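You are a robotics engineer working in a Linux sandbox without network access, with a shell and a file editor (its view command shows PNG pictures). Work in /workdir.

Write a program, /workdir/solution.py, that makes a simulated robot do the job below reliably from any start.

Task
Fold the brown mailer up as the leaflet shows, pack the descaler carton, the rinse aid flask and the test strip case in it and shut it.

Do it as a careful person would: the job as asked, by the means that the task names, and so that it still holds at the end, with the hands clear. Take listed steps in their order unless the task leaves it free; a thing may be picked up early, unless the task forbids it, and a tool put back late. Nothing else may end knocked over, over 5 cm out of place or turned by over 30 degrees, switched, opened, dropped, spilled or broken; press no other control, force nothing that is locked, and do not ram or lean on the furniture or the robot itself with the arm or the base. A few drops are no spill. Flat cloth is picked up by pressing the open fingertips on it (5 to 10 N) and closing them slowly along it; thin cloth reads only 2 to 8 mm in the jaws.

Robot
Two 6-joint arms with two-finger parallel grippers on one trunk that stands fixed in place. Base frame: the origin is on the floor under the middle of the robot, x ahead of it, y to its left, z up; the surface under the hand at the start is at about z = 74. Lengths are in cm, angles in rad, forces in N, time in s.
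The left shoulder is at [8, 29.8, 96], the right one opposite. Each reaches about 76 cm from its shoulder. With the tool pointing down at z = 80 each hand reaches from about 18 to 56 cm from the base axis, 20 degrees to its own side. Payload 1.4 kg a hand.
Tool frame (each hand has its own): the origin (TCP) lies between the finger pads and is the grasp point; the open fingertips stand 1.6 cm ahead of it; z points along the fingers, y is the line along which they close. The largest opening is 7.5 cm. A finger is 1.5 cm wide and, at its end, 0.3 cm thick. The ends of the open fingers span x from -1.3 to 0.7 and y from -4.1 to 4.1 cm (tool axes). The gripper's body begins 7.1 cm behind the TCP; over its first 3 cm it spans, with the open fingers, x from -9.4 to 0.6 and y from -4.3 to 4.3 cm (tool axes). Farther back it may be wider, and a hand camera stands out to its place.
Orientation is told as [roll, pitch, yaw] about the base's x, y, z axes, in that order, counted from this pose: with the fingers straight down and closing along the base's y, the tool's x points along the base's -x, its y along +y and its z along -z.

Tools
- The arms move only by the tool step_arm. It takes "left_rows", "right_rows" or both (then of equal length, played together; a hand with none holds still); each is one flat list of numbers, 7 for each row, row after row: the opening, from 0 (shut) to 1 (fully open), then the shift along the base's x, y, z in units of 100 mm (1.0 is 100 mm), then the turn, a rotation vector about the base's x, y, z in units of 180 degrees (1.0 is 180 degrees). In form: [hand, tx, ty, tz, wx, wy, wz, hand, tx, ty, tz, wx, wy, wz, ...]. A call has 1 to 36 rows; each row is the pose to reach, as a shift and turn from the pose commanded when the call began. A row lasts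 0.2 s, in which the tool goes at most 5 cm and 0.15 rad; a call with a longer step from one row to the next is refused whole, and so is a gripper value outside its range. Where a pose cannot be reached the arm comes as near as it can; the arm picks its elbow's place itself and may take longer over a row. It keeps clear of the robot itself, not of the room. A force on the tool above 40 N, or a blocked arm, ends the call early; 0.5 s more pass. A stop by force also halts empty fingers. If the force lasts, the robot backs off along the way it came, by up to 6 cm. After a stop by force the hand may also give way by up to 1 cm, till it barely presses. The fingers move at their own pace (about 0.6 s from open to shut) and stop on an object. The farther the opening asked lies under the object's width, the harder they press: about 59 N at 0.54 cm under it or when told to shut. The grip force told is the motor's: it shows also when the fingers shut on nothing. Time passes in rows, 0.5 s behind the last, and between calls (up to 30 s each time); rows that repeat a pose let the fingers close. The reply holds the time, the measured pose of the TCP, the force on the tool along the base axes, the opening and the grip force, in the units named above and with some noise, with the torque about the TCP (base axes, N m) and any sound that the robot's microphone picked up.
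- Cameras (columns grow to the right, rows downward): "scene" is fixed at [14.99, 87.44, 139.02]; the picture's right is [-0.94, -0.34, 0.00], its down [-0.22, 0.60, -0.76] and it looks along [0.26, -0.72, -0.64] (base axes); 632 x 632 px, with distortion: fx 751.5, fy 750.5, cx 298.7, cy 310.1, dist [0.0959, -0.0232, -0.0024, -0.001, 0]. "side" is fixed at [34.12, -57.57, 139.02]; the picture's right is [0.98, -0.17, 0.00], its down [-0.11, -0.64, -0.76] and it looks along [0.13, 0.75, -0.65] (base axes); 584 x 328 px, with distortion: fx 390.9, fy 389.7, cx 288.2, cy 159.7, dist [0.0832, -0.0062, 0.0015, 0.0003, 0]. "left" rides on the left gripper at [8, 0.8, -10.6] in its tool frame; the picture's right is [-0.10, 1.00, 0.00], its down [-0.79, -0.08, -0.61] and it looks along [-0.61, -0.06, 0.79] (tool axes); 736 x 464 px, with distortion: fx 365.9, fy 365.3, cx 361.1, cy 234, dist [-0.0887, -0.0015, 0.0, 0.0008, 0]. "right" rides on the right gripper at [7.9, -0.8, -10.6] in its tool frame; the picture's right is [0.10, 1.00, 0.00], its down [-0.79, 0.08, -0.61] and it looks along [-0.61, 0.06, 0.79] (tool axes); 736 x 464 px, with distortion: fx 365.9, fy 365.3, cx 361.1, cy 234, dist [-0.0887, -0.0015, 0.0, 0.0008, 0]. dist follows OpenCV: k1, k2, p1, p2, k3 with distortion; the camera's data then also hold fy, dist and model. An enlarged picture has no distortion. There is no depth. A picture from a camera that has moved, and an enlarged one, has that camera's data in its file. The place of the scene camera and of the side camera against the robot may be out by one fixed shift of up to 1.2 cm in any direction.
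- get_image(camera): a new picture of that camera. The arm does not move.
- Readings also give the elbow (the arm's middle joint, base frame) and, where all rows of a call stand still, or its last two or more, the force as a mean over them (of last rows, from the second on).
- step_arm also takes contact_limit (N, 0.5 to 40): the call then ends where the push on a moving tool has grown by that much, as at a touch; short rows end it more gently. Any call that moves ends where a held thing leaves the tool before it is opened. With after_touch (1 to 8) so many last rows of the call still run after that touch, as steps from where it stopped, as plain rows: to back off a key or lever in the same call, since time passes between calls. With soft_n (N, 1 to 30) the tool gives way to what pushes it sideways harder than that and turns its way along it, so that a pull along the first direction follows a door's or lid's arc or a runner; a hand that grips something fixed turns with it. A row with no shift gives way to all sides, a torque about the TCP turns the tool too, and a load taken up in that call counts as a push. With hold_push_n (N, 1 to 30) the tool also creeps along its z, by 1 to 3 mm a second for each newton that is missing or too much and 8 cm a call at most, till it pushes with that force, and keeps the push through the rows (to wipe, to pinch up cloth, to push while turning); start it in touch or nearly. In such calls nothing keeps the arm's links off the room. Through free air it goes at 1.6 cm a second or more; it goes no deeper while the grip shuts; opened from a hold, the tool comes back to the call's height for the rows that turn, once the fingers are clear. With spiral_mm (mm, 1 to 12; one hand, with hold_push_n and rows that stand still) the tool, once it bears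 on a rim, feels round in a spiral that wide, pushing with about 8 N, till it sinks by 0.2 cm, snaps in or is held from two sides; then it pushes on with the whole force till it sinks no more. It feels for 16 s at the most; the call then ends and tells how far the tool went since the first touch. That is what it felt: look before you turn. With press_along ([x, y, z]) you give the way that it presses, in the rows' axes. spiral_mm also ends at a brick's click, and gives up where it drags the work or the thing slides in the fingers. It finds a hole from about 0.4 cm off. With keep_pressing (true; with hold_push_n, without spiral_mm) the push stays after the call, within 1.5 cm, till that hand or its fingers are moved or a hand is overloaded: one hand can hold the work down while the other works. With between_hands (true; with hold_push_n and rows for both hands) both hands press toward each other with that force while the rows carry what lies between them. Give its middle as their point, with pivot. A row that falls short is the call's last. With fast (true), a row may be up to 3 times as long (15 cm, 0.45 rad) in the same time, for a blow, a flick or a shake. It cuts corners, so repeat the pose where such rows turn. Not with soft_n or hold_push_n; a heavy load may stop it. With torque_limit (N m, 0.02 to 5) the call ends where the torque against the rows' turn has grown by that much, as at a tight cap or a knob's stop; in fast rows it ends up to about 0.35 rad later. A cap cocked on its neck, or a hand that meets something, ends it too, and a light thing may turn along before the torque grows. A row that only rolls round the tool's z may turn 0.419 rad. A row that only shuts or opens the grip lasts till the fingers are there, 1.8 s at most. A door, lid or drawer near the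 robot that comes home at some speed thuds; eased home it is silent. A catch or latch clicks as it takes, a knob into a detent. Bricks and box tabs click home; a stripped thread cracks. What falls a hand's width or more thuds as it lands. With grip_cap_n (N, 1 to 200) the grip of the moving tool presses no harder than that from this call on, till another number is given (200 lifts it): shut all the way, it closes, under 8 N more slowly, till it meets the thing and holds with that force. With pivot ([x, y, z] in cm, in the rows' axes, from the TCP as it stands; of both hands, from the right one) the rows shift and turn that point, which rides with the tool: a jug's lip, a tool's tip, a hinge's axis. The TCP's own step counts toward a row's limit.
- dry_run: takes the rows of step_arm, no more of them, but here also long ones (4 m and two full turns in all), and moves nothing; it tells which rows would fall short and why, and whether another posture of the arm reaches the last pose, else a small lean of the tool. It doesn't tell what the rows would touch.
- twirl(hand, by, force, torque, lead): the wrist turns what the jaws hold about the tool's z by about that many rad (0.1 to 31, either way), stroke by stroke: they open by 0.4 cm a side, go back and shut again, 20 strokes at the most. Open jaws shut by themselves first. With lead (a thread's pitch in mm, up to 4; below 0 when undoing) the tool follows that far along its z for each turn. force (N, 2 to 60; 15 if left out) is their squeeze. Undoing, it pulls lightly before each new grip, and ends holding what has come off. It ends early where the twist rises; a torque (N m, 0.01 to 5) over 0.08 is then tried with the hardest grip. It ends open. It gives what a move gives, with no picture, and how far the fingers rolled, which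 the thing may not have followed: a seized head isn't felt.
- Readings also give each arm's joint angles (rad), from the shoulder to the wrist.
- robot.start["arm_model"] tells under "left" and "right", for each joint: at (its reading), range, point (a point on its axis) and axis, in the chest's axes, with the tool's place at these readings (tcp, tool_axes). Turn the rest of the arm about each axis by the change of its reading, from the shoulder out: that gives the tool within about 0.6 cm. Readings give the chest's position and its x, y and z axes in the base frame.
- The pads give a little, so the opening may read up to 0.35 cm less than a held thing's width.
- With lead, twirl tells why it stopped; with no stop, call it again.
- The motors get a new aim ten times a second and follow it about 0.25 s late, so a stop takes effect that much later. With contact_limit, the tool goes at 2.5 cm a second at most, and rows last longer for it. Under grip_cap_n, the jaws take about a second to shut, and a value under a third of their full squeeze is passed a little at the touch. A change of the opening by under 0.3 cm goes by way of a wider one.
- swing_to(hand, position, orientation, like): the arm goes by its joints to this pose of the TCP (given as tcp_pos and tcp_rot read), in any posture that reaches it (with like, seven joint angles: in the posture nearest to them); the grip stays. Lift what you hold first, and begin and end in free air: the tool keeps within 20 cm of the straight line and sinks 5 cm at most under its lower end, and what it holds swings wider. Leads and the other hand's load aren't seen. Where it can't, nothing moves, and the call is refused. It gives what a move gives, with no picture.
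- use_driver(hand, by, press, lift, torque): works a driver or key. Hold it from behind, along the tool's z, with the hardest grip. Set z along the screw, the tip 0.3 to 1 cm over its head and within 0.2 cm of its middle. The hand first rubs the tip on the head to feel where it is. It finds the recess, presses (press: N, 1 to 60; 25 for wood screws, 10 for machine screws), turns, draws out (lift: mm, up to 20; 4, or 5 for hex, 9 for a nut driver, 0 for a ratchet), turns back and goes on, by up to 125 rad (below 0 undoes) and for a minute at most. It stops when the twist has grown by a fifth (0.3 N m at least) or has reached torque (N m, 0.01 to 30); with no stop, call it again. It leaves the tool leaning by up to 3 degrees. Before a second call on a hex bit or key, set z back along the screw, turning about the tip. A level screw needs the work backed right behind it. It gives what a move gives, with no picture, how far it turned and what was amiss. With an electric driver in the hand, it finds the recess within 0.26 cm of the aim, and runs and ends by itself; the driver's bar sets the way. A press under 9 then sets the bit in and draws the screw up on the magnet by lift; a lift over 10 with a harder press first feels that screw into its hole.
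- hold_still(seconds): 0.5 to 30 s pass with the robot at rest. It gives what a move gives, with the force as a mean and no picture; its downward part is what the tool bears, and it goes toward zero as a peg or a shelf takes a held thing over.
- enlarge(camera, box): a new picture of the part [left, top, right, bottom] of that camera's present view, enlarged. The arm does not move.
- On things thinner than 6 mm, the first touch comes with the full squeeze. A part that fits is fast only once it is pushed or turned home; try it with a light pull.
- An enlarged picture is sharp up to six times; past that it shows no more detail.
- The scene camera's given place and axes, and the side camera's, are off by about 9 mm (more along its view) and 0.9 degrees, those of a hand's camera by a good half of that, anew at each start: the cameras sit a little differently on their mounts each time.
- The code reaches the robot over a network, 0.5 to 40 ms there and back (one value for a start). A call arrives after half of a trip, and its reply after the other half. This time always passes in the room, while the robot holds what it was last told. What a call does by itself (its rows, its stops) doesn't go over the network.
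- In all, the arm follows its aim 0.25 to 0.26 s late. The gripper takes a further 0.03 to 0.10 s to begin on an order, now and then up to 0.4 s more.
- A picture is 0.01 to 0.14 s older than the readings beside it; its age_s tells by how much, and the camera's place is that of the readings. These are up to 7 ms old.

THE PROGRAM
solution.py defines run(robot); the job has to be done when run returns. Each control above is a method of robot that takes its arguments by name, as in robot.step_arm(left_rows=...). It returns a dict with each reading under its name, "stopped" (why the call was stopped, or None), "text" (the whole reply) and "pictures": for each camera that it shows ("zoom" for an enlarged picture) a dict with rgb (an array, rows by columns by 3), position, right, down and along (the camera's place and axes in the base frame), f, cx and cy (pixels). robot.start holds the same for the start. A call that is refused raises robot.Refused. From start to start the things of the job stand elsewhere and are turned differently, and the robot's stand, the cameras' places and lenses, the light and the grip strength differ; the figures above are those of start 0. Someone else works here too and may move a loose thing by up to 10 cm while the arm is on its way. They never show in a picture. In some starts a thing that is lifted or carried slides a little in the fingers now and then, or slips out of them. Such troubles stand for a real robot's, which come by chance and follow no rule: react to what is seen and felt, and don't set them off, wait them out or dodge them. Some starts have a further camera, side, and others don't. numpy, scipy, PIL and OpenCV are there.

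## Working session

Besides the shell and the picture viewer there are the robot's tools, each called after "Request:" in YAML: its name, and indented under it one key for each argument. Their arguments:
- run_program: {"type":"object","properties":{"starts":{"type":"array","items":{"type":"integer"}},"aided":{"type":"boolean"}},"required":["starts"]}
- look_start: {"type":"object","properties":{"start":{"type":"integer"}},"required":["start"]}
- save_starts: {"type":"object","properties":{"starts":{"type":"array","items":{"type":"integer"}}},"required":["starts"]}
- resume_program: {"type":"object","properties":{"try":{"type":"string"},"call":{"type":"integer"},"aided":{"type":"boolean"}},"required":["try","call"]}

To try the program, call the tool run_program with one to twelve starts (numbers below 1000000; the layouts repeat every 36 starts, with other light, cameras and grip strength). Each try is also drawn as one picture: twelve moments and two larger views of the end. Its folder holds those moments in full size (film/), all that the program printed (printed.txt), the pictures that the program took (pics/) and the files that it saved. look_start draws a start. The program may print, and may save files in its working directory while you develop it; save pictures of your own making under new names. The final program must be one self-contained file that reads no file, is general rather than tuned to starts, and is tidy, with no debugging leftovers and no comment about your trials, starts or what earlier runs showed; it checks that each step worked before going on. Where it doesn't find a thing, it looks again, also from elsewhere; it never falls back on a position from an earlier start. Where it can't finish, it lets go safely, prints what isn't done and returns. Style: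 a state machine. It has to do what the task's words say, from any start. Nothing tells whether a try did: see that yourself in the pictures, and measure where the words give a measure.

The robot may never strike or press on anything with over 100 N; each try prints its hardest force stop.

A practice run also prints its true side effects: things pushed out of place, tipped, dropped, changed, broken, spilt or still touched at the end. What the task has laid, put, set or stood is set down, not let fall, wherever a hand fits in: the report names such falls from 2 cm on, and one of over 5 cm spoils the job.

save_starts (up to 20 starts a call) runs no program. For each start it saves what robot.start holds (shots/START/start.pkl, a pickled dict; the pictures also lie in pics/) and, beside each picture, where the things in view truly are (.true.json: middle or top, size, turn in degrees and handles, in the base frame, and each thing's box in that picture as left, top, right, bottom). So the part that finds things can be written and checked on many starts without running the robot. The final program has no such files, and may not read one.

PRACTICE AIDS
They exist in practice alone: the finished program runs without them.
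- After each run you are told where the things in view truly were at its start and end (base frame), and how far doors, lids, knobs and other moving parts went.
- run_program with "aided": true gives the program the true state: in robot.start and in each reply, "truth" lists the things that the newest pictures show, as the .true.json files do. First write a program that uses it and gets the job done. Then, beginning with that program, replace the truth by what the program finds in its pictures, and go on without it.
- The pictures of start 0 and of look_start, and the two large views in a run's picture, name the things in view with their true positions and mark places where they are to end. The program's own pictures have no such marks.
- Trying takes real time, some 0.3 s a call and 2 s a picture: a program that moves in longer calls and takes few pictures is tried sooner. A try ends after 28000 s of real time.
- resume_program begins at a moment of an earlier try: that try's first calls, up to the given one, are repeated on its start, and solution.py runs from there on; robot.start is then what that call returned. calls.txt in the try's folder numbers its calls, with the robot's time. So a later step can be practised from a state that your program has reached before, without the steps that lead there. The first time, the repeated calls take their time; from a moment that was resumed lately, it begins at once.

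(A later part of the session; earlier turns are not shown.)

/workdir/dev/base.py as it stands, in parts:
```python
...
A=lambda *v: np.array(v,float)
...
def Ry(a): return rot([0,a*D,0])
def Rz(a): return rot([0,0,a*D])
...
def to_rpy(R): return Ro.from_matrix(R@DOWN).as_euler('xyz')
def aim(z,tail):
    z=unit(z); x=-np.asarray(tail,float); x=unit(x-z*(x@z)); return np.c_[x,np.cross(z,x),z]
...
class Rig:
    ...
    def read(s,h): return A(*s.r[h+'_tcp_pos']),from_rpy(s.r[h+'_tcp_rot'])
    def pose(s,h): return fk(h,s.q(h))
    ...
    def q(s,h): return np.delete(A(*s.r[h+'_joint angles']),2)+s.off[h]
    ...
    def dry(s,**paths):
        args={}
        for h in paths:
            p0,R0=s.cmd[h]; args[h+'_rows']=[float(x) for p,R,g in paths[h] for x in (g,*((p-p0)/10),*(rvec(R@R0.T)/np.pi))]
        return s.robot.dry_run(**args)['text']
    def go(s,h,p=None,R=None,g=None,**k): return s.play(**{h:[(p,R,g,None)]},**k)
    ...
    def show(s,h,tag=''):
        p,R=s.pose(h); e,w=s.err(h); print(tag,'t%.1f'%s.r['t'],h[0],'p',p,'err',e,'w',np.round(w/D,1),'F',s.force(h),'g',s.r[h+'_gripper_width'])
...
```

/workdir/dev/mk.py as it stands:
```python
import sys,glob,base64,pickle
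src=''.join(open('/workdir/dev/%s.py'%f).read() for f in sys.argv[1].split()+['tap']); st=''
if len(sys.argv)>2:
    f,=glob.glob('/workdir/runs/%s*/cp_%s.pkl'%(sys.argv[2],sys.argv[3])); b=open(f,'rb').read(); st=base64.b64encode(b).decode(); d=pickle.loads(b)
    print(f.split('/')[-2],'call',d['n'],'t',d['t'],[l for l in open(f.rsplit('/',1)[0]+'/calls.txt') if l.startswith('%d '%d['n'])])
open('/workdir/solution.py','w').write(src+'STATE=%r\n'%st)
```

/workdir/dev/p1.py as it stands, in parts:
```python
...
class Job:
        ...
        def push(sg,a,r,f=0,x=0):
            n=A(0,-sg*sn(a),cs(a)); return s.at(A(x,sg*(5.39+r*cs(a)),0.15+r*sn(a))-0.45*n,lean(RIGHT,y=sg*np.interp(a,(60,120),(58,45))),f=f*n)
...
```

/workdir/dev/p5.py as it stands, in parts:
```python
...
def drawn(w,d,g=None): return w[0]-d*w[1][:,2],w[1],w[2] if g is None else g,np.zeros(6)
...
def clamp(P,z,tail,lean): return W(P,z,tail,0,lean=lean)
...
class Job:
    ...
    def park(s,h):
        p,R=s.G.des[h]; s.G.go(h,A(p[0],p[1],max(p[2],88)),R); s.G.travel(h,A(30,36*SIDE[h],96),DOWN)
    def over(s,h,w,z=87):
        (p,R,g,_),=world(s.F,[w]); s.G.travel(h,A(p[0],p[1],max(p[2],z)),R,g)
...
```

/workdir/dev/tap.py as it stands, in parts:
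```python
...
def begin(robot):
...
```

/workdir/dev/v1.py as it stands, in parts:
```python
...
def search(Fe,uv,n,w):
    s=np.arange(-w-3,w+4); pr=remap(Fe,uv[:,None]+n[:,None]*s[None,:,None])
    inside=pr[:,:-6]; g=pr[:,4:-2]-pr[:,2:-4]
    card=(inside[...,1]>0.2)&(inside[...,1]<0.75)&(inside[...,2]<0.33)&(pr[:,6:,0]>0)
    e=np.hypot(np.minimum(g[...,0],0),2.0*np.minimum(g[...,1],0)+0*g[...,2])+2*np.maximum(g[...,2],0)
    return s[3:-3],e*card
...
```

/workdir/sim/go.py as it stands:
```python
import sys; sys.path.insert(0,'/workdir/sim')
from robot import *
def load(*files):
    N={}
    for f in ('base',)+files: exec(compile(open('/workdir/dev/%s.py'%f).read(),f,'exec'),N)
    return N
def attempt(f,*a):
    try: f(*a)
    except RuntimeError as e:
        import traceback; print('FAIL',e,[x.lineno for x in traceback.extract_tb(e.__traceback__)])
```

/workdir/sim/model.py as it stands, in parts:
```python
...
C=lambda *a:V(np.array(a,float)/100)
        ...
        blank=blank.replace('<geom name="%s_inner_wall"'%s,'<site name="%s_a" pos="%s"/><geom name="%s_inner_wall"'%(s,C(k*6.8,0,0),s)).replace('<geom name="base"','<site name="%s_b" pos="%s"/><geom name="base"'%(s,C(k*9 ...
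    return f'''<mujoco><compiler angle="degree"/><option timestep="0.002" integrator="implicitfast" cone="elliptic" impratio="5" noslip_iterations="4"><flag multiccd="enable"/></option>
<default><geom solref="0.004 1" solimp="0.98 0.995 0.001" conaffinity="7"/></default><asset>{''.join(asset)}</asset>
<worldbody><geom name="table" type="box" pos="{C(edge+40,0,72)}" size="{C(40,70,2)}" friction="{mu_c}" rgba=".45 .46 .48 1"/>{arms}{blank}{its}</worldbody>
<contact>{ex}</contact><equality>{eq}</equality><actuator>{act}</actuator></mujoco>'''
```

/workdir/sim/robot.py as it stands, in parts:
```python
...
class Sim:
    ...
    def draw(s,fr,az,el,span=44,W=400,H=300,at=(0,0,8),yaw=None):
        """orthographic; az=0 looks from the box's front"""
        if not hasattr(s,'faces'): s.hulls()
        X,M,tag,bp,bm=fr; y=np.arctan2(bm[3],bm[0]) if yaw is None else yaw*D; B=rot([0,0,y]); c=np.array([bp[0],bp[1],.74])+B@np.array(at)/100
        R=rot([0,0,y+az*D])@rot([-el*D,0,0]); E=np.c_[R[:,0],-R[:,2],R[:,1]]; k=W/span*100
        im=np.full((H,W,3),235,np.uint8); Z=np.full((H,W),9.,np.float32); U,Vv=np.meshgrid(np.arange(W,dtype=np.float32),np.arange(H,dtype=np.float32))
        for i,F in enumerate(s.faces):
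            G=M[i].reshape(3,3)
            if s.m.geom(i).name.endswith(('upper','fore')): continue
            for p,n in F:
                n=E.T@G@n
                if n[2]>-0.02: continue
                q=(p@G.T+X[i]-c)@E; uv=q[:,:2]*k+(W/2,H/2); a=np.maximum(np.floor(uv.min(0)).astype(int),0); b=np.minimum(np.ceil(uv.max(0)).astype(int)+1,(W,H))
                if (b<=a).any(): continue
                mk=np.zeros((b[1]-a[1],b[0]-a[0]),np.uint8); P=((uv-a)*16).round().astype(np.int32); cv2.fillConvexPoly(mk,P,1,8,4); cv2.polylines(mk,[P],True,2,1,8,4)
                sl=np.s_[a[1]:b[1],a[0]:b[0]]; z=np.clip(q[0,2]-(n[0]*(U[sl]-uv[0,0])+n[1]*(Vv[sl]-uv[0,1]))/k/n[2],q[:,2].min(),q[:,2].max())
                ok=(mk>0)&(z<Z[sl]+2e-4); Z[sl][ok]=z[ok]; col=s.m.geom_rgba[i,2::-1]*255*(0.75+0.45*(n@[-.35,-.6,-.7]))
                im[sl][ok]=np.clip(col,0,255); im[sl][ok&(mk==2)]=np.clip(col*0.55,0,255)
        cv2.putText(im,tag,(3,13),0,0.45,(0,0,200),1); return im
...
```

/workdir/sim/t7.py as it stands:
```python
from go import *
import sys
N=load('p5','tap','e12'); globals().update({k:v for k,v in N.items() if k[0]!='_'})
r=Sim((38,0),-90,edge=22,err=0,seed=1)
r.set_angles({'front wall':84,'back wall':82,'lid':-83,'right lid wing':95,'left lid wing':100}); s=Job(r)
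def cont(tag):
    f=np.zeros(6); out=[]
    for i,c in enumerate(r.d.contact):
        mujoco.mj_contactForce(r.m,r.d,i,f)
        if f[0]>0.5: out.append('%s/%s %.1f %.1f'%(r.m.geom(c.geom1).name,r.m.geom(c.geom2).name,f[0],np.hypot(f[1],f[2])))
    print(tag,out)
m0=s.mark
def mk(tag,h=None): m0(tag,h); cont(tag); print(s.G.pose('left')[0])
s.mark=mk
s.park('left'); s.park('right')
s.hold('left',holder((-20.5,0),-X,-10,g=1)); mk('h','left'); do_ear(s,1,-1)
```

```bash
cd /workdir && python3 - <<'E'
s=open('sim/model.py').read()
s=s.replace('''<worldbody><geom name="table" type="box" pos="{C(edge+40,0,72)}" size="{C(40,70,2)}" friction="{mu_c}" rgba=".45 .46 .48 1"/>''','''<worldbody><geom name="look" type="box" contype="0" conaffinity="0" pos="{C(edge+40,0,72)}" size="{C(40,70,2)}" rgba=".45 .46 .48 1"/><geom name="table" type="plane" pos="0 0 .74" size="1 1 1" friction="{mu_c}"/>''')
s=s.replace(' noslip_iterations="4"','')
open('sim/model.py','w').write(s)
s=open('sim/robot.py').read()
s=s.replace("if s.m.geom(i).name.endswith(('upper','fore')): continue","if s.m.geom(i).name.endswith(('upper','fore','table')): continue")
open('sim/robot.py','w').write(s)
E
sim/run sim/t7.py
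```

```text
h         t12 [38.0, -0.0, 74.2] y-90 t0 BW=79 FW=84 LIW=1 LLW=100 LWT=-1 L=-85 RLW=95 | e [-0.02  0.19  0.04] w [0. 0. 0.] F [-1. -1. 32.] g 7.5 0
h ['table/left_wall_top 8.8 0.9', 'table/left_wall_top 2.9 1.1', 'table/left_inner_wall 7.8 0.7', 'table/left_inner_wall 2.0 0.5', 'table/left_inner_wall 3.7 0.6', 'left_tip1/left_inner_wall 3.2 0.3', 'left_tip1/left_inner_wall 3.2 0.3', 'left_tip-1/left_inner_wall 9.3 0.6', 'left_tip-1/left_inner_wall 9.3 0.6']
[37.81 20.17 75.94]
ear held  t19 [38.3, 0.0, 74.2] y-89 t0 BW=79 FW=88 LIW=1 LLW=100 LOW=-1 LWT=-1 L=-85 RFE=29 RLW=95 | e [-0.23 -0.56 -0.17] w [-1.  0.  0.] F [ 3. -5.  3.] g 0.25 30.1
ear held ['table/base 4.0 1.2', 'table/left_outer_wall 2.7 1.2', 'table/left_wall_top 10.7 2.0', 'table/left_wall_top 6.3 1.6', 'table/left_inner_wall 12.4 1.4', 'table/left_inner_wall 4.4 1.0', 'table/left_inner_wall 7.8 1.4', 'left_tip1/left_inner_wall 5.9 2.3', 'left_tip1/left_inner_wall 5.9 2.3', 'left_tip-1/left_inner_wall 16.2 2.1', 'left_tip-1/left_inner_wall 16.3 2.1', 'right_tip1/right_front_ear 7.7 0.3', 'right_tip1/right_front_ear 6.6 0.7', 'right_tip1/right_front_ear 7.5 0.7', 'right_tip1/right_front_ear 8.4 0.6', 'right_tip-1/right_front_ear 8.4 1.8', 'right_tip-1/right_front_ear 11.4 2.3', 'right_tip-1/right_front_ear 7.8 3.0', 'right_tip-1/right_front_ear 5.4 2.0']
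[37.82 20.22 75.93]
ear half  t22 [37.9, 0.1, 74.2] y-88 t0 BW=79 FW=89 LLW=100 LWT=-1 L=-85 RFE=93 RLW=95 | e [-0.04 -0.62 -0.38] w [-1. -0. -0.] F [ 7. -9.  3.] g 0.23 31.4
ear half ['table/left_wall_top 16.6 4.7', 'table/left_inner_wall 5.8 2.6', 'table/left_inner_wall 8.0 3.6', 'left_tip1/left_inner_wall 2.6 2.6', 'left_tip1/left_inner_wall 2.5 2.5', 'left_tip-1/left_inner_wall 12.6 1.6', 'left_tip-1/left_inner_wall 12.3 1.2', 'right_tip1/right_front_ear 28.0 23.9', 'right_tip-1/right_front_ear 41.0 29.0']
[37.84 20.38 75.93]
ear over  t25 [37.9, -0.2, 74.2] y-86 t0 BW=79 FW=86 LIW=1 LLW=100 LOW=-2 L=-85 RFE=154 RLW=95 | e [-0.05 -0.46 -0.54] w [-2.  0.  0.] F [-8.  8.  1.] g 0.2 24.5
ear over ['table/base 0.9 0.4', 'table/right_outer_wall 1.6 0.7', 'table/left_inner_wall 0.6 0.3', 'table/left_inner_wall 4.4 2.0', 'left_tip1/left_inner_wall 9.2 9.1', 'left_tip-1/left_inner_wall 6.4 5.9', 'right_tip1/right_front_ear 25.4 19.9', 'right_tip-1/right_front_ear 22.2 22.0']
[37.83 20.33 75.88]
ear back  t32 [35.4, 0.1, 74.2] y-78 t0 BW=79 FW=88 LIW=1 LLW=100 LWT=-1 L=-85 RFE=81 RLW=95 | e [-0.73 -0.59 -0.48] w [-1.  0. -1.] F [-3. 12.  1.] g 0.26 35.5
ear back ['table/left_tip-1 10.2 1.2', 'table/base 2.2 1.0', 'table/left_outer_wall 1.4 0.6', 'table/left_wall_top 6.8 1.4', 'table/left_wall_top 2.8 1.3', 'table/left_inner_wall 6.4 1.6', 'table/left_inner_wall 1.9 0.9', 'table/left_inner_wall 3.6 1.6', 'left_tip1/left_inner_wall 21.4 1.6', 'right_tip1/right_front_ear 17.8 2.9', 'right_tip1/right_front_ear 15.8 3.8', 'right_tip-1/right_front_ear 38.6 4.7']
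[37.36 20.47 75.81]
ear free  t34 [35.4, 0.1, 74.2] y-78 t0 BW=79 FW=84 LIW=1 LLW=100 LWT=-1 L=-85 RFE=84 RLW=95
ear free ['table/left_tip-1 10.6 2.4', 'table/left_outer_wall 1.5 0.1', 'table/left_wall_top 7.2 0.3', 'table/left_wall_top 1.4 0.3', 'table/left_inner_wall 6.8 0.0', 'table/left_inner_wall 1.0 0.0', 'table/left_inner_wall 2.8 0.0', 'left_tip1/left_inner_wall 20.6 0.2']
[37.36 20.47 75.81]
```

```bash
cd /workdir && sim/run dev/mk.py "base p5 e12" 023 back
```

```text
023_start20 call 114 t 209.3 ['114 209.3 s enlarge\n']
```

Request:
resume_program:
  try: "023_start20"
  call: 114
  aided: true

```text
start 20: the program ran to its end; ended at 354 s after 81 calls; force stops 0; side effects: kit box is still touched; picture: runs/024_start20/film.png
truly, at the start (base frame, cm): brown mailer middle [41.6, -2.1, 74.1], turned -83.0 degrees; descaler carton middle [42.7, -38.3, 74.9], turned -108.0 degrees; brown mailer inside top [42.0, -2.0, 74.3], turned -83.0 degrees; rinse aid flask middle [62.6, 20.5, 75.0], turned 138.0 degrees; test strip case middle [63.7, -33.5, 74.8], turned 97.0 degrees; brown mailer right front ear middle [34.5, -15.0, 74.1], turned to -0.0 degrees (shut 90.0, open 0.0); brown mailer front wall middle [32.9, -3.2, 74.1], turned to -0.0 degrees (shut 90.0, open 0.0); brown mailer right outer wall middle [43.3, -15.3, 74.1], turned to -0.0 degrees (shut 90.0, open 0.0); brown mailer right wall top middle [43.7, -19.0, 74.1], turned to 0.0 degrees (shut 90.0, open 0.0); brown mailer right inner wall middle [44.2, -22.7, 74.1], turned to 0.0 degrees (shut 90.0, open 0.0); brown mailer right back ear middle [51.7, -12.8, 74.1], turned to 0.0 degrees (shut 90.0, open 0.0); brown mailer left inner wall middle [39.1,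 18.6, 74.1], turned to 0.0 degrees (shut 90.0, open 0.0); cream pot middle [63.3, 61.0, 77.1], turned 90.0 degrees; brown mailer left front ear middle [31.5, 8.6, 74.1], turned to -0.0 degrees (shut 90.0, open 0.0); brown mailer back wall middle [50.4, -1.0, 74.1], turned to -0.0 degrees (shut 90.0, open 0.0); brown mailer left wall top middle [39.5, 14.9, 74.1], turned to 0.0 degrees (shut 90.0, open 0.0)
truly, at the end (base frame, cm): brown mailer middle [39.9, -1.6, 74.1], turned -100.0 degrees; descaler carton middle [42.7, -38.3, 74.9], turned -108.0 degrees; brown mailer inside top [40.3, -1.6, 74.3], turned -100.0 degrees; rinse aid flask middle [62.6, 20.5, 75.0], turned 138.0 degrees; test strip case middle [63.7, -33.5, 74.8], turned 97.0 degrees; brown mailer left outer wall middle [42.1, 11.6, 74.2], turned to 0.1 degrees (shut 90.0, open 0.0); brown mailer left front ear middle [36.2, 11.2, 77.4], turned to -0.8 degrees (shut 90.0, open 0.0); brown mailer front wall middle [34.2, -0.6, 77.6], turned to 83.8 degrees (shut 90.0, open 0.0); brown mailer right front ear middle [34.9, -10.4, 77.7], turned to 87.0 degrees (shut 90.0, open 0.0); brown mailer left back ear middle [49.1, 8.9, 76.8], turned to -1.2 degrees (shut 90.0, open 0.0); brown mailer back wall middle [47.1, -2.8, 77.0], turned to 55.2 degrees (shut 90.0, open 0.0); brown mailer left wall top middle [42.8, 15.3, 74.2], turned to -0.6 degrees (shut 90.0, open 0.0); brown mailer right back ear middle [45.0, -14.5, 76.9], turned to -0.5 degrees (shut 90.0, open 0.0); brown mailer right outer wall middle [37.6, -14.7, 74.2], turned to 0.3 degrees (shut 90.0, open 0.0); brown mailer right wall top middle [36.9, -18.4, 74.2], turned to -1.7 degrees (shut 90.0, open 0.0); brown mailer left inner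 wall middle [43.4, 18.9, 74.2], turned to 0.6 degrees (shut 90.0, open 0.0)
truly, parts that move: brown mailer right front ear turns from 90 (shut) to 0 (open) degrees: -0 at the start, -0.9 to 158.1 on the way, 87 at the end; brown mailer front wall turns from 90 (shut) to 0 (open) degrees: -0 at the start, -0 to 88.2 on the way, 83.8 at the end; brown mailer right outer wall turns from 90 (shut) to 0 (open) degrees: -0 at the start, -0.1 to 1.8 on the way, 0.3 at the end; brown mailer right wall top turns from 90 (shut) to 0 (open) degrees: 0 at the start, -1.7 to 7.9 on the way, -1.7 at the end; brown mailer right inner wall turns from 90 (shut) to 0 (open) degrees: 0 at the start, 0 to 31.2 on the way, 10.5 at the end; brown mailer right back ear turns from 90 (shut) to 0 (open) degrees: 0 at the start, -6.6 to 0.3 on the way, -0.5 at the end; brown mailer left inner wall turns from 90 (shut) to 0 (open) degrees: 0 at the start, 0 to 0.7 on the way, 0.6 at the end; brown mailer left front ear turns from 90 (shut) to 0 (open) degrees: -0 at the start, -0.9 to -0 on the way, -0.8 at the end
-1 RIW=23 ROW=2 RWT=8 | e [ 0.41 -0.3  -0.4 ] w [-1. -1. -1.] F [ 2. -1. -1.] g 0.0 42.4
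lift      t337 [39.9, -1.5, 74.1] y-100.0 t0 BW=55 FW=84 LBE=-1 LFE=-1 LWT=-1 RFE=92 RIW=10 RWT=-2 | e [ 0.68 -0.04 -0.47] w [-1. -2. -1.] F [ 0. -1. -2.] g 0.0 42.6
lift      t338 [39.9, -1.5, 74.1] y-100.0 t0 BW=55 FW=84 LBE=-1 LFE=-1 LWT=-1 RFE=92 RIW=10 RWT=-2 | e [ 0.66  0.27 -0.32] w [-0. -3. -2.] F [-1.  0. -1.] g 0.0 42.9
lift      t340 [39.9, -1.5, 74.1] y-100.0 t0 BW=55 FW=84 LBE=-1 LFE=-1 LWT=-1 RFE=92 RIW=10 RWT=-2 | e [ 0.5   0.15 -0.26] w [-0. -2. -1.] F [ 1. -0. -2.] g 0.0 42.6
curl      t341 [39.9, -1.5, 74.1] y-100.0 t0 BW=55 FW=84 LBE=-1 LFE=-1 LWT=-1 RFE=92 RIW=10 RWT=-2 | e [ 0.75 -0.09 -0.64] w [-1. -2. -1.] F [ 0. -1. -2.] g 0.0 41.9
curl      t342 [39.9, -1.5, 74.1] y-100.0 t0 BW=55 FW=84 LBE=-1 LFE=-1 LWT=-1 RFE=92 RIW=10 RWT=-2 | e [ 0.91  0.26 -0.57] w [-1. -2. -2.] F [ 1. -2.  0.] g 0.0 42.4
curl      t343 [39.9, -1.5, 74.1] y-100.0 t0 BW=55 FW=84 LBE=-1 LFE=-1 LWT=-1 RFE=92 RIW=10 RWT=-2 | e [ 0.22  0.22 -0.27] w [ 0. -1. -1.] F [1. 1. 2.] g 2.97 0.0
curl      t344 [39.9, -1.5, 74.1] y-100.0 t0 BW=55 FW=84 LBE=-1 LFE=-1 LWT=-1 RFE=92 RIW=10 RWT=-2 | e [-0.06  0.41  0.27] w [ 1.  0. -1.] F [0. 0. 1.] g 7.5 0.1
curl      t345 [39.9, -1.5, 74.1] y-100.0 t0 BW=55 FW=84 LBE=-1 LFE=-1 LWT=-1 RFE=92 RIW=10 RWT=-2 | e [-0.39  0.81  0.73] w [ 1.  1. -1.] F [ 1. -2.  1.] g 7.5 0.1
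home      t346 [39.9, -1.5, 74.1] y-100.0 t0 BW=55 FW=84 LBE=-1 LFE=-1 LWT=-1 RFE=92 RIW=10 RWT=-2 | e [-0.56  0.51  0.8 ] w [ 1.  1. -0.] F [ 1.  1. -2.] g 4.48 0.0
down      t347 [39.9, -1.5, 74.1] y-100.0 t0 BW=55 FW=84 LBE=-1 LFE=-1 LWT=-1 RFE=92 RIW=10 RWT=-2 | e [-0.68  0.71  0.71] w [1. 1. 0.] F [ 2. -2.  1.] g 3.94 0.1
down      t348 [39.9, -1.5, 74.1] y-100.0 t0 BW=55 FW=84 LBE=-1 LFE=-1 LWT=-1 RFE=92 RIW=10 RWT=-2 | e [-0.58  0.64  0.65] w [ 1.  0. -0.] F [ 2. -3.  1.] g 3.15 0.0
down      t349 [39.9, -1.5, 74.1] y-100.0 t0 BW=55 FW=84 LBE=-1 LFE=-1 LWT=-1 RFE=92 RIW=10 RWT=-2 | e [-0.12  0.36  0.26] w [ 1. -1. -1.] F [ 1. -2.  1.] g 2.21 0.1
down      t350 [39.9, -1.5, 74.1] y-100.0 t0 BW=55 FW=84 LBE=-1 LFE=-1 LWT=-1 RFE=92 RIW=10 RWT=-2 | e [-0.09  0.06  0.05] w [ 0. -1. -0.] F [ 3. -2.  0.] g 1.25 0.0
shut      t352 [39.9, -1.6, 74.1] y-100.0 t0 BW=55 FW=84 LBE=-1 LFE=-1 LWT=-1 RFE=87 RIW=10 RWT=-2 | e [-0.16 -0.01 -0.16] w [ 0. -0.  0.] F [ 3. -1.  0.] g 0.27 9.5
left      t354 [39.9, -1.6, 74.1] y-100.0 t0 BW=55 FW=84 LBE=-1 LFE=-1 LIW=1 LWT=-1 RFE=87 RWT=-2
```

```bash
cd /workdir && cut -c1-230 runs/024_start20/printed.txt | head -24; ls runs/024_start20 runs/024_start20/pics
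```

```text
resumed back 209.3 209.3
  !! 213.2 left hand out of reach, approached as far as the arm can: row 2 (row 2: the arm would meet the robot's body; short by 2.1 cm and 0.017 rad)
gripped   t215 [32.5, -1.3, 74.1] y-88.0 t0 BW=71 FW=88 LBE=-1 LFE=-1 LLW=1 L=-81 RFE=-1 | e [ 0.19 -0.3   0.61] w [-0. -0.  0.] F [-3. -2.  1.] g 0.0 40.0
carried   t221 [38.7, -1.3, 74.2] y-98.0 t0 BW=70 FW=86 LBE=-1 LFE=-1 LLW=1 L=-81 RFE=-1 | e [ 0.09 -0.13  0.07] w [-0. -0.  0.] F [-0.  0. -0.] g 0.0 39.6
placed    t223 [40.1, -1.3, 74.1] y-102.0 t0 BW=70 FW=84 LBE=-1 LFE=-1 L=-81 RBE=-1 RFE=-1
ear held  t248 [40.1, -1.3, 74.2] y-101.0 t0 FW=88 LBE=-1 LFE=-1 LIW=1 RBE=-1 RFE=29 ROW=1 | e [ 0.17 -0.   -0.45] w [ 0.  0. -0.] F [ 1. -2.  0.] g 0.22 54.3
ear half  t251 [40.2, -1.3, 74.2] y-101.0 t0 FW=88 LBE=-1 LFE=-1 LIW=1 LWT=-1 RBE=-1 RFE=93 ROW=1 | e [ 0.02  0.19 -0.42] w [0. 0. 1.] F [ 3. -3.  0.] g 0.22 54.8
ear over  t254 [40.2, -1.3, 74.2] y-101.0 t0 BW=69 FW=88 LBE=-1 LFE=-1 LIW=1 LWT=-1 RBE=-1 RFE=157 ROW=1 | e [-0.08 -0.03 -0.44] w [-0. -0. -0.] F [-3.  2.  2.] g 0.22 55.2
ear back  t262 [40.2, -1.4, 74.2] y-101.0 t0 FW=88 LBE=-1 LFE=-1 LIW=1 LWT=-1 RBE=-1 RFE=94 ROW=1 | e [ 0.09  0.06 -0.34] w [ 0. -0. -2.] F [-1.  3.  2.] g 0.22 54.8
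ear free  t263 [40.2, -1.4, 74.2] y-101.0 t0 BW=69 FW=84 LBE=-1 LFE=-1 LIW=1 LWT=-1 RBE=-1 RFE=92 ROW=1
ear held  t275 [40.2, -1.4, 74.2] y-101.0 t0 LBE=-1 LFE=-1 LIW=1 LWT=-1 RBE=-2 RFE=92 RLW=93 | e [ 0.21 -0.2  -0.19] w [-1. -1. -0.] F [-1.  4. -1.] g 0.0 42.1
ear half  t278 [40.2, -1.4, 74.2] y-101.0 t0 BW=59 LBE=-1 LFE=-1 LIW=1 LWT=-1 RBE=-2 RFE=92 | e [0.04 0.07 0.15] w [ 0.  0. -2.] F [ 3. -3.  0.] g 0.0 42.1
ear over  t281 [40.2, -1.4, 74.2] y-101.0 t0 BW=59 LBE=-1 LFE=-1 LIW=1 LWT=-1 L=-80 RBE=-2 RFE=92 RLW=93 | e [ 0.09 -0.34  0.12] w [ 0. -0. -1.] F [ 3. -3.  1.] g 0.0 42.3
ear back  t289 [40.2, -1.4, 74.2] y-101.0 t0 BW=59 LBE=-1 LFE=-1 LIW=1 LWT=-1 RBE=-1 RFE=92 RLW=93 | e [-0.06 -0.16  0.1 ] w [-0. -0.  2.] F [-2.  2. -1.] g 0.0 41.7
ear free  t290 [40.2, -1.4, 74.2] y-101.0 t0 BW=59 LBE=-1 LFE=-1 LIW=1 LWT=-1 RBE=-1 RFE=92 RLW=93
pry right inner wall right (0, 1, 0, 30) 1.0
pressed   t306 [40.2, -1.4, 74.2] y-101.0 t0 LBE=-1 LFE=-1 LIW=1 LLW=1 LWT=-1 RBE=-1 RFE=92 | e [-0.34  0.17  0.19] w [ 0.  1. -0.] F [-2.  1. 25.] g 7.5 0.0
pinched   t307 [40.2, -1.7, 74.2] y-101.0 t0 LBE=-1 LFE=-1 LIW=1 LLW=1 LWT=-1 RBE=-1 RFE=92 RIW=1 RWT=-1 | e [-0.34  0.14  0.14] w [ 0.  1. -0.] F [ 0. -0. 23.] g 6.43 8.6
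tilted    t311 [40.2, -1.7, 74.2] y-101.0 t0 LBE=-1 LFE=-1 LIW=1 LWT=-1 RBE=-5 RFE=92 RIW=31 RLW=93 RWT=1 | e [-0.12 -0.02 -0.01] w [ 0. -1.  2.] F [ 3. -2. 24.] g 6.12 12.1
pried     t314 [39.8, -1.5, 74.2] y-100.0 t0 LBE=-1 LFE=-1 LIW=1 LLW=1 LWT=-1 RBE=-1 RFE=92 RIW=9 RWT=-2
met       t335 [39.9, -1.5, 74.1] y-100.0 t0 BW=55 FW=84 LBE=-1 LFE=-1 LIW=1 LWT=-1 RBE=-1 RIW=10 RWT=-1 | e [ 0.09 -0.31 -0.27] w [-1. -1. -0.] F [ 3.  1. -1.] g 0.0 42.7
lift      t336 [39.9, -1.5, 74.1] y-100.0 t0 BW=55 FW=84 LBE=-1 LFE=-1 LIW=1 LWT=-1 RBE=-1 RIW=23 ROW=2 RWT=8 | e [ 0.41 -0.3  -0.4 ] w [-1. -1. -1.] F [ 2. -1. -1.] g 0.0 42.4
lift      t337 [39.9, -1.5, 74.1] y-100.0 t0 BW=55 FW=84 LBE=-1 LFE=-1 LWT=-1 RFE=92 RIW=10 RWT=-2 | e [ 0.68 -0.04 -0.47] w [-1. -2. -1.] F [ 0. -1. -2.] g 0.0 42.6
lift      t338 [39.9, -1.5, 74.1] y-100.0 t0 BW=55 FW=84 LBE=-1 LFE=-1 LWT=-1 RFE=92 RIW=10 RWT=-2 | e [ 0.66  0.27 -0.32] w [-0. -3. -2.] F [-1.  0. -1.] g 0.0 42.9
runs/024_start20:
calls.txt
cp_ears.pkl
cp_h.pkl
cp_h2.pkl
cp_side.pkl
film
film.png
pics
printed.txt
solution.py

runs/024_start20/pics:
143_zoom.json
143_zoom.png
190_side.json
190_side.png
191_zoom.json
191_zoom.png
231_side.json
231_side.png
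232_zoom.json
232_zoom.png
```

View /workdir/runs/024_start20/film.png

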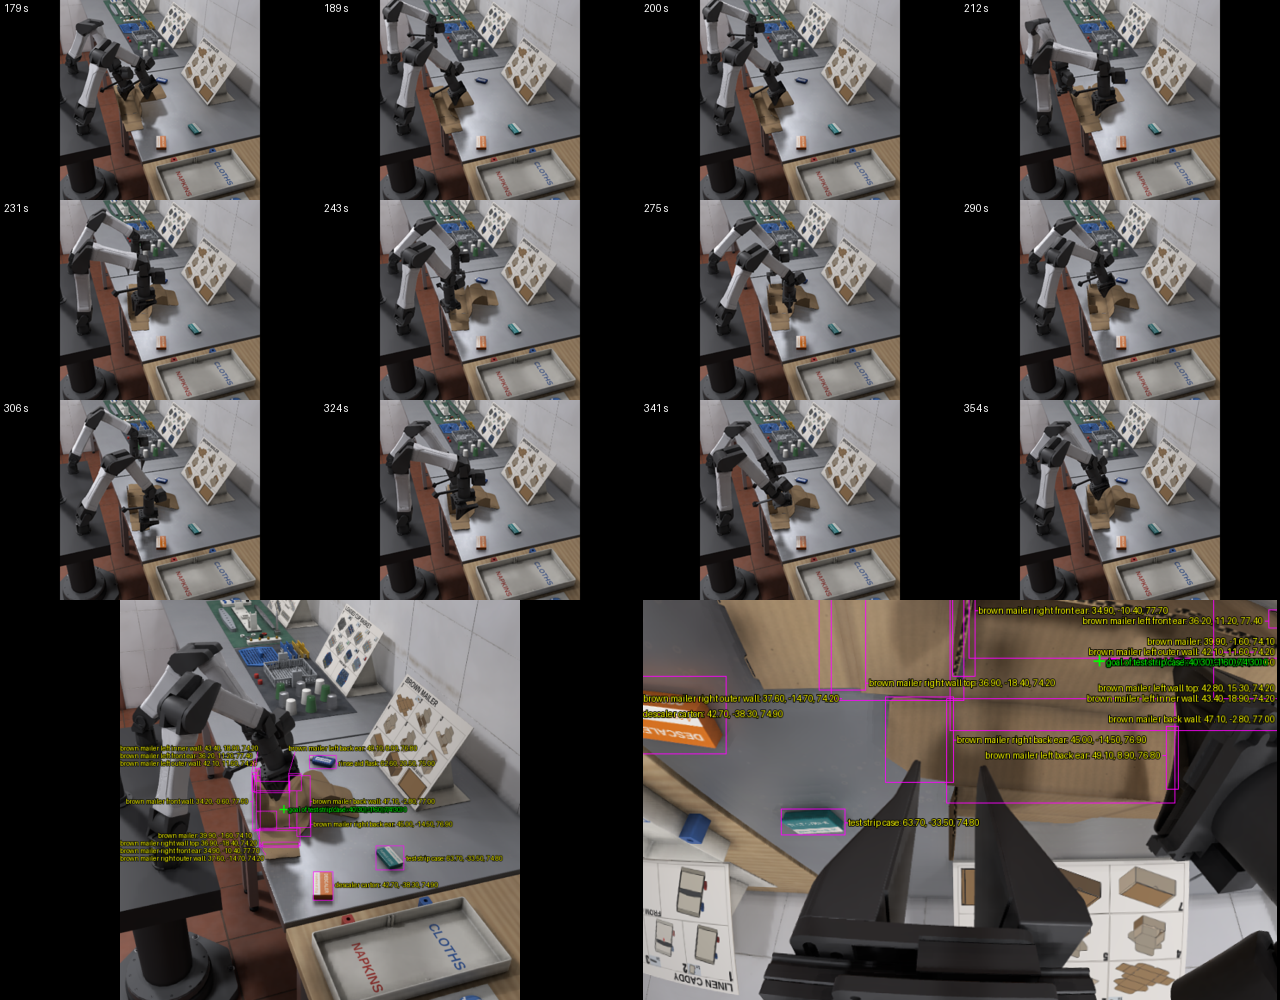

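```bash
cd /workdir && cat > dev/e13.py <<'E'
import re
def run(robot):
    s=begin(robot); G=s.G; s.park('right'); s.park('left'); h='left'
    for y in (-6,4,14,30):
      for z in (76,82,90):
        out=[]
        for ta,lean,g in ((0,0,0),(0,0,1),(0,25,0.2),(-90,0,0),(-90,0,1),(-90,25,0),(70,0,1)):
            R=aim(-Z,Rz(ta)@X)@Ry(-lean); xs=np.arange(40,14,-1.)
            t=G.dry(left=[(A(x,y,z),R,g) for x in xs])
            if y==4 and z==76: print(t)
            m=re.search(r'row (\d+)[^;]*?(body|reach|joint|limit)',t); out.append('%s %s'%(xs[int(m.group(1))-1],m.group(2)) if m else '-')
        print(y,z,out)
E
sim/run dev/mk.py "base p5 e13"
```

```text
(no output)
```

Request:
run_program:
  starts: [20]
  aided: true

```text
start 20: the program ran to its end; ended at 5 s after 88 calls; force stops 0; side effects: none; picture: runs/025_start20/film.png
truly, at the start (base frame, cm): brown mailer middle [41.6, -2.1, 74.1], turned -83.0 degrees; descaler carton middle [42.7, -38.3, 74.9], turned -108.0 degrees; brown mailer inside top [42.0, -2.0, 74.3], turned -83.0 degrees; rinse aid flask middle [62.6, 20.5, 75.0], turned 138.0 degrees; test strip case middle [63.7, -33.5, 74.8], turned 97.0 degrees; brown mailer right front ear middle [34.5, -15.0, 74.1], turned to -0.0 degrees (shut 90.0, open 0.0); brown mailer front wall middle [32.9, -3.2, 74.1], turned to -0.0 degrees (shut 90.0, open 0.0); brown mailer right outer wall middle [43.3, -15.3, 74.1], turned to -0.0 degrees (shut 90.0, open 0.0); brown mailer right wall top middle [43.7, -19.0, 74.1], turned to 0.0 degrees (shut 90.0, open 0.0); brown mailer right inner wall middle [44.2, -22.7, 74.1], turned to 0.0 degrees (shut 90.0, open 0.0); brown mailer right back ear middle [51.7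, -12.8, 74.1], turned to 0.0 degrees (shut 90.0, open 0.0); brown mailer left inner wall middle [39.1, 18.6, 74.1], turned to 0.0 degrees (shut 90.0, open 0.0); cream pot middle [63.3, 61.0, 77.1], turned 90.0 degrees; brown mailer left front ear middle [31.5, 8.6, 74.1], turned to -0.0 degrees (shut 90.0, open 0.0); brown mailer back wall middle [50.4, -1.0, 74.1], turned to -0.0 degrees (shut 90.0, open 0.0); brown mailer left wall top middle [39.5, 14.9, 74.1], turned to 0.0 degrees (shut 90.0, open 0.0)
truly, at the end (base frame, cm): brown mailer middle [41.6, -2.1, 74.1], turned -83.0 degrees; descaler carton middle [42.7, -38.3, 74.9], turned -108.0 degrees; brown mailer inside top [42.0, -2.0, 74.3], turned -83.0 degrees; rinse aid flask middle [62.6, 20.5, 75.0], turned 138.0 degrees; test strip case middle [63.7, -33.5, 74.8], turned 97.0 degrees; brown mailer left inner wall middle [39.1, 18.6, 74.1], turned to 0.0 degrees (shut 90.0, open 0.0); brown mailer right inner wall middle [44.2, -22.7, 74.1], turned to 0.0 degrees (shut 90.0, open 0.0); brown mailer right front ear middle [34.5, -15.0, 74.1], turned to -0.0 degrees (shut 90.0, open 0.0); brown mailer right wall top middle [43.7, -19.0, 74.1], turned to 0.0 degrees (shut 90.0, open 0.0); brown mailer left wall top middle [39.5, 14.9, 74.1], turned to 0.0 degrees (shut 90.0, open 0.0); brown mailer right outer wall middle [43.3, -15.3, 74.1], turned to -0.0 degrees (shut 90.0, open 0.0); brown mailer left outer wall middle [40.0, 11.1, 74.1], turned to -0.0 degrees (shut 90.0, open 0.0); brown mailer left front ear middle [31.5, 8.6, 74.1], turned to -0.0 degrees (shut 90.0, open 0.0); brown mailer left back ear middle [48.8, 10.8, 74.1], turned to 0.0 degrees (shut 90.0, open 0.0); brown mailer right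 back ear middle [51.7, -12.8, 74.1], turned to 0.0 degrees (shut 90.0, open 0.0); brown mailer front wall middle [32.9, -3.2, 74.1], turned to -0.0 degrees (shut 90.0, open 0.0)
truly, parts that move: brown mailer right front ear turns from 90 (shut) to 0 (open) degrees: -0 at the start, -0 to -0 on the way, -0 at the end; brown mailer front wall turns from 90 (shut) to 0 (open) degrees: -0 at the start, -0 to -0 on the way, -0 at the end; brown mailer right outer wall turns from 90 (shut) to 0 (open) degrees: -0 at the start, -0 to -0 on the way, -0 at the end; brown mailer right wall top turns from 90 (shut) to 0 (open) degrees: 0 at the start, 0 to 0 on the way, 0 at the end; brown mailer right inner wall turns from 90 (shut) to 0 (open) degrees: 0 at the start, 0 to 0 on the way, 0 at the end; brown mailer right back ear turns from 90 (shut) to 0 (open) degrees: 0 at the start, 0 to 0 on the way, 0 at the end; brown mailer left inner wall turns from 90 (shut) to 0 (open) degrees: 0 at the start, 0 to 0 on the way, 0 at the end; brown mailer left front ear turns from 90 (shut) to 0 (open) degrees: -0 at the start, -0 to -0 on the way, -0 at the end
-6 76 ['16.0 body', '16.0 body', '30.0 body', '22.0 body', '22.0 body', '22.0 body', '32.0 joint']
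-6 82 ['16.0 body', '16.0 body', '18.0 body', '40.0 joint', '40.0 joint', '22.0 body', '32.0 joint']
-6 90 ['40.0 joint', '40.0 joint', '-', '40.0 joint', '40.0 joint', '-', '32.0 joint']
left hand would fall short: row 25, 26 (row 25: the arm would meet the robot's body; short by 1.2 cm and 0.0 rad; no clear posture reaches the last pose from here)
left hand would fall short: row 25, 26 (row 25: the arm would meet the robot's body; short by 1.2 cm and 0.0 rad; no clear posture reaches the last pose from here)
left hand would fall short: row 11, 12, 13, 14, 15, 16, 17, 18, 19, 20, 21, 22, 23, 24, 25, 26 (row 11: the arm would meet the robot's body; short by 1.0 cm and 0.0 rad; no clear posture reaches the last pose from here)
left hand would fall short: row 19, 20, 21, 22, 23, 24, 25, 26 (row 19: the arm would meet the robot's body; short by 0.9 cm and 0.0 rad; no clear posture reaches the last pose from here)
left hand would fall short: row 19, 20, 21, 22, 23, 24, 25, 26 (row 19: the arm would meet the robot's body; short by 0.9 cm and 0.0 rad; no clear posture reaches the last pose from here)
left hand would fall short: row 19, 20, 21, 22, 23, 24, 25, 26 (row 19: the arm would meet the robot's body; short by 0.9 cm and 0.0 rad; no clear posture reaches the last pose from here)
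left hand would fall short: row 18, 19, 20, 21, 22, 23, 24, 25, 26 (row 18: joint 6 at its end (1 is at the shoulder); short by 1.1 cm and 0.0 rad; no clear posture reaches the last pose from here)
4 76 ['16.0 body', '16.0 body', '30.0 body', '22.0 body', '22.0 body', '22.0 body', '23.0 joint']
4 82 ['16.0 body', '16.0 body', '18.0 body', '21.0 body', '21.0 body', '22.0 body', '23.0 joint']
4 90 ['-', '-', '-', '-', '-', '-', '23.0 joint']
14 76 ['16.0 body', '16.0 body', '30.0 body', '22.0 body', '22.0 body', '22.0 body', '22.0 body']
14 82 ['16.0 body', '16.0 body', '18.0 body', '21.0 body', '21.0 body', '22.0 body', '21.0 body']
14 90 ['-', '-', '-', '-', '-', '-', '-']
30 76 ['20.0 body', '20.0 body', '30.0 body', '22.0 body', '22.0 body', '22.0 body', '22.0 body']
30 82 ['22.0 body', '22.0 body', '24.0 body', '21.0 body', '21.0 body', '22.0 body', '21.0 body']
30 90 ['20.0 body', '20.0 body', '26.0 body', '18.0 body', '18.0 body', '18.0 body', '18.0 body']
```

```bash
cd /workdir && cat > dev/e13.py <<'E'
def run(robot):
    s=begin(robot); G=s.G; h='left'; grip=clamp(A(-4,-5.8,4.6),-Z,X,0)
    print(G.pose('right')[0],G.pose('left')[0])
    s.over(h,drawn(grip,6,0.6)); G.show(h); print(G.cmd[h][0],G.q(h),G.band[h]/D,G.push[h])
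    p,R=G.des[h]
    print(G.dry(left=[(p-k*Z,R,0.6) for k in range(1,8)]))
    for k in range(1,5):
        G.go(h,p-k*Z,R); G.show(h); print(G.cmd[h][0],to_rpy(G.cmd[h][1]))
E
sim/run dev/mk.py "base p5 e13" 023 back
```

```text
023_start20 call 114 t 209.3 ['114 209.3 s enlarge\n']
```

Request:
resume_program:
  try: "023_start20"
  call: 114
  aided: true

```text
start 20: the program ran to its end; ended at 215 s after 6 calls; force stops 0; side effects: kit box front is still touched; picture: runs/026_start20/film.png
truly, at the start (base frame, cm): brown mailer middle [41.6, -2.1, 74.1], turned -83.0 degrees; descaler carton middle [42.7, -38.3, 74.9], turned -108.0 degrees; brown mailer inside top [42.0, -2.0, 74.3], turned -83.0 degrees; rinse aid flask middle [62.6, 20.5, 75.0], turned 138.0 degrees; test strip case middle [63.7, -33.5, 74.8], turned 97.0 degrees; brown mailer right front ear middle [34.5, -15.0, 74.1], turned to -0.0 degrees (shut 90.0, open 0.0); brown mailer front wall middle [32.9, -3.2, 74.1], turned to -0.0 degrees (shut 90.0, open 0.0); brown mailer right outer wall middle [43.3, -15.3, 74.1], turned to -0.0 degrees (shut 90.0, open 0.0); brown mailer right wall top middle [43.7, -19.0, 74.1], turned to 0.0 degrees (shut 90.0, open 0.0); brown mailer right inner wall middle [44.2, -22.7, 74.1], turned to 0.0 degrees (shut 90.0, open 0.0); brown mailer right back ear middle [51.7, -12.8, 74.1], turned to 0.0 degrees (shut 90.0, open 0.0); brown mailer left inner wall middle [39.1, 18.6, 74.1], turned to 0.0 degrees (shut 90.0, open 0.0); cream pot middle [63.3, 61.0, 77.1], turned 90.0 degrees; brown mailer left front ear middle [31.5, 8.6, 74.1], turned to -0.0 degrees (shut 90.0, open 0.0); brown mailer back wall middle [50.4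, -1.0, 74.1], turned to -0.0 degrees (shut 90.0, open 0.0); brown mailer left wall top middle [39.5, 14.9, 74.1], turned to 0.0 degrees (shut 90.0, open 0.0)
truly, at the end (base frame, cm): brown mailer middle [34.5, -2.8, 74.3], turned -88.0 degrees; descaler carton middle [42.7, -38.3, 74.9], turned -108.0 degrees; brown mailer inside top [34.9, -2.8, 74.4], turned -88.0 degrees; rinse aid flask middle [62.6, 20.5, 75.0], turned 138.0 degrees; test strip case middle [63.7, -33.5, 74.8], turned 97.0 degrees; brown mailer left front ear middle [28.4, 8.9, 77.7], turned to -0.8 degrees (shut 90.0, open 0.0); brown mailer front wall middle [28.8, -2.9, 77.9], turned to 84.3 degrees (shut 90.0, open 0.0); brown mailer left outer wall middle [34.1, 10.5, 74.3], turned to 0.0 degrees (shut 90.0, open 0.0); brown mailer left wall top middle [34.0, 14.3, 74.3], turned to 0.0 degrees (shut 90.0, open 0.0); brown mailer left back ear middle [40.8, 9.3, 77.2], turned to -1.4 degrees (shut 90.0, open 0.0); brown mailer back wall middle [41.1, -2.6, 77.4], turned to 70.4 degrees (shut 90.0, open 0.0); brown mailer left inner wall middle [33.9, 18.0, 74.3], turned to -0.0 degrees (shut 90.0, open 0.0); brown mailer right front ear middle [29.1, -14.8, 77.7], turned to -0.8 degrees (shut 90.0, open 0.0); brown mailer left lid wing middle [47.1, 8.8, 79.6], turned to 1.1 degrees (shut 90.0, open 0.0); brown mailer lid middle [47.5, -2.4, 79.5], turned to -80.7 degrees (shut 90.0, open 0.0); brown mailer right outer wall middle [34.8, -16.1, 74.3], turned to 0.0 degrees (shut 90.0, open 0.0)
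truly, parts that move: brown mailer right front ear turns from 90 (shut) to 0 (open) degrees: -0 at the start, -0.8 to -0 on the way, -0.8 at the end; brown mailer front wall turns from 90 (shut) to 0 (open) degrees: -0 at the start, -0 to 84.3 on the way, 84.3 at the end; brown mailer right outer wall turns from 90 (shut) to 0 (open) degrees: -0 at the start, -0 to -0 on the way, 0 at the end; brown mailer right wall top turns from 90 (shut) to 0 (open) degrees: 0 at the start, 0 to 0 on the way, 0 at the end; brown mailer right inner wall turns from 90 (shut) to 0 (open) degrees: 0 at the start, 0 to 0 on the way, -0 at the end; brown mailer right back ear turns from 90 (shut) to 0 (open) degrees: 0 at the start, -1.4 to 0 on the way, -1.4 at the end; brown mailer left inner wall turns from 90 (shut) to 0 (open) degrees: 0 at the start, 0 to 0 on the way, -0 at the end; brown mailer left front ear turns from 90 (shut) to 0 (open) degrees: -0 at the start, -0.8 to -0 on the way, -0.8 at the end
resumed back 209.3 209.3
[ 30.36 -35.86  96.65] [26.54 39.53 92.79]
 t212.2 l p [21.8   6.46 83.1 ] err [ 3.63 -3.36  3.9 ] w [-7.5  4.8  1.9] F [-1.   2.2  0.5] g 4.47
[25.75  2.02 86.63] [ 1.13  0.42  1.97  0.83  1.7  -0.46] [[-0.29 -1.5  -1.02 -1.13 -0.56 -0.48]
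 [-0.12  1.12  0.52  0.97  0.38  0.04]] [0. 0. 0. 0. 0. 0.]
left hand would fall short: row 2, 3, 4, 5, 6, 7 (row 2: the arm would meet the robot's body; short by 0.9 cm and 0.0 rad; no clear posture reaches the last pose from here; it does with the tool turned by [0.0, 0.262, 0.035] rad about the base axes)
 t212.9 l p [21.97  5.98 82.13] err [ 3.46 -2.89  3.87] w [-7.1  5.1  2.5] F [0.2 1.4 0.6] g 4.47
[25.51  2.41 85.36] [-0.   -0.   -1.57]
  !! 213.7 left hand out of reach, approached as far as the arm can: row 1 (row 1: the arm would meet the robot's body; short by 1.1 cm and 0.017 rad)
 t213.7 l p [22.09  5.74 81.9 ] err [0. 0. 0.] w [0. 0. 0.] F [-0.5 -0.1  1.2] g 4.47
[22.01  5.4  81.91] [ 0.1   0.12 -1.6 ]
 t214.6 l p [25.95  3.68 83.45] err [-0.52 -0.58  0.55] w [-1.1  1.2 -0. ] F [-1.7  2.9  0.7] g 4.47
[25.37  2.84 83.74] [-0.02  0.01 -1.56]
 t215.3 l p [25.68  3.71 82.56] err [-0.25 -0.62  0.44] w [-1.6 -0.4  0.4] F [-0.3 -0.3  0.8] g 4.47
[25.34  2.89 82.41] [-0.01  0.01 -1.56]
```

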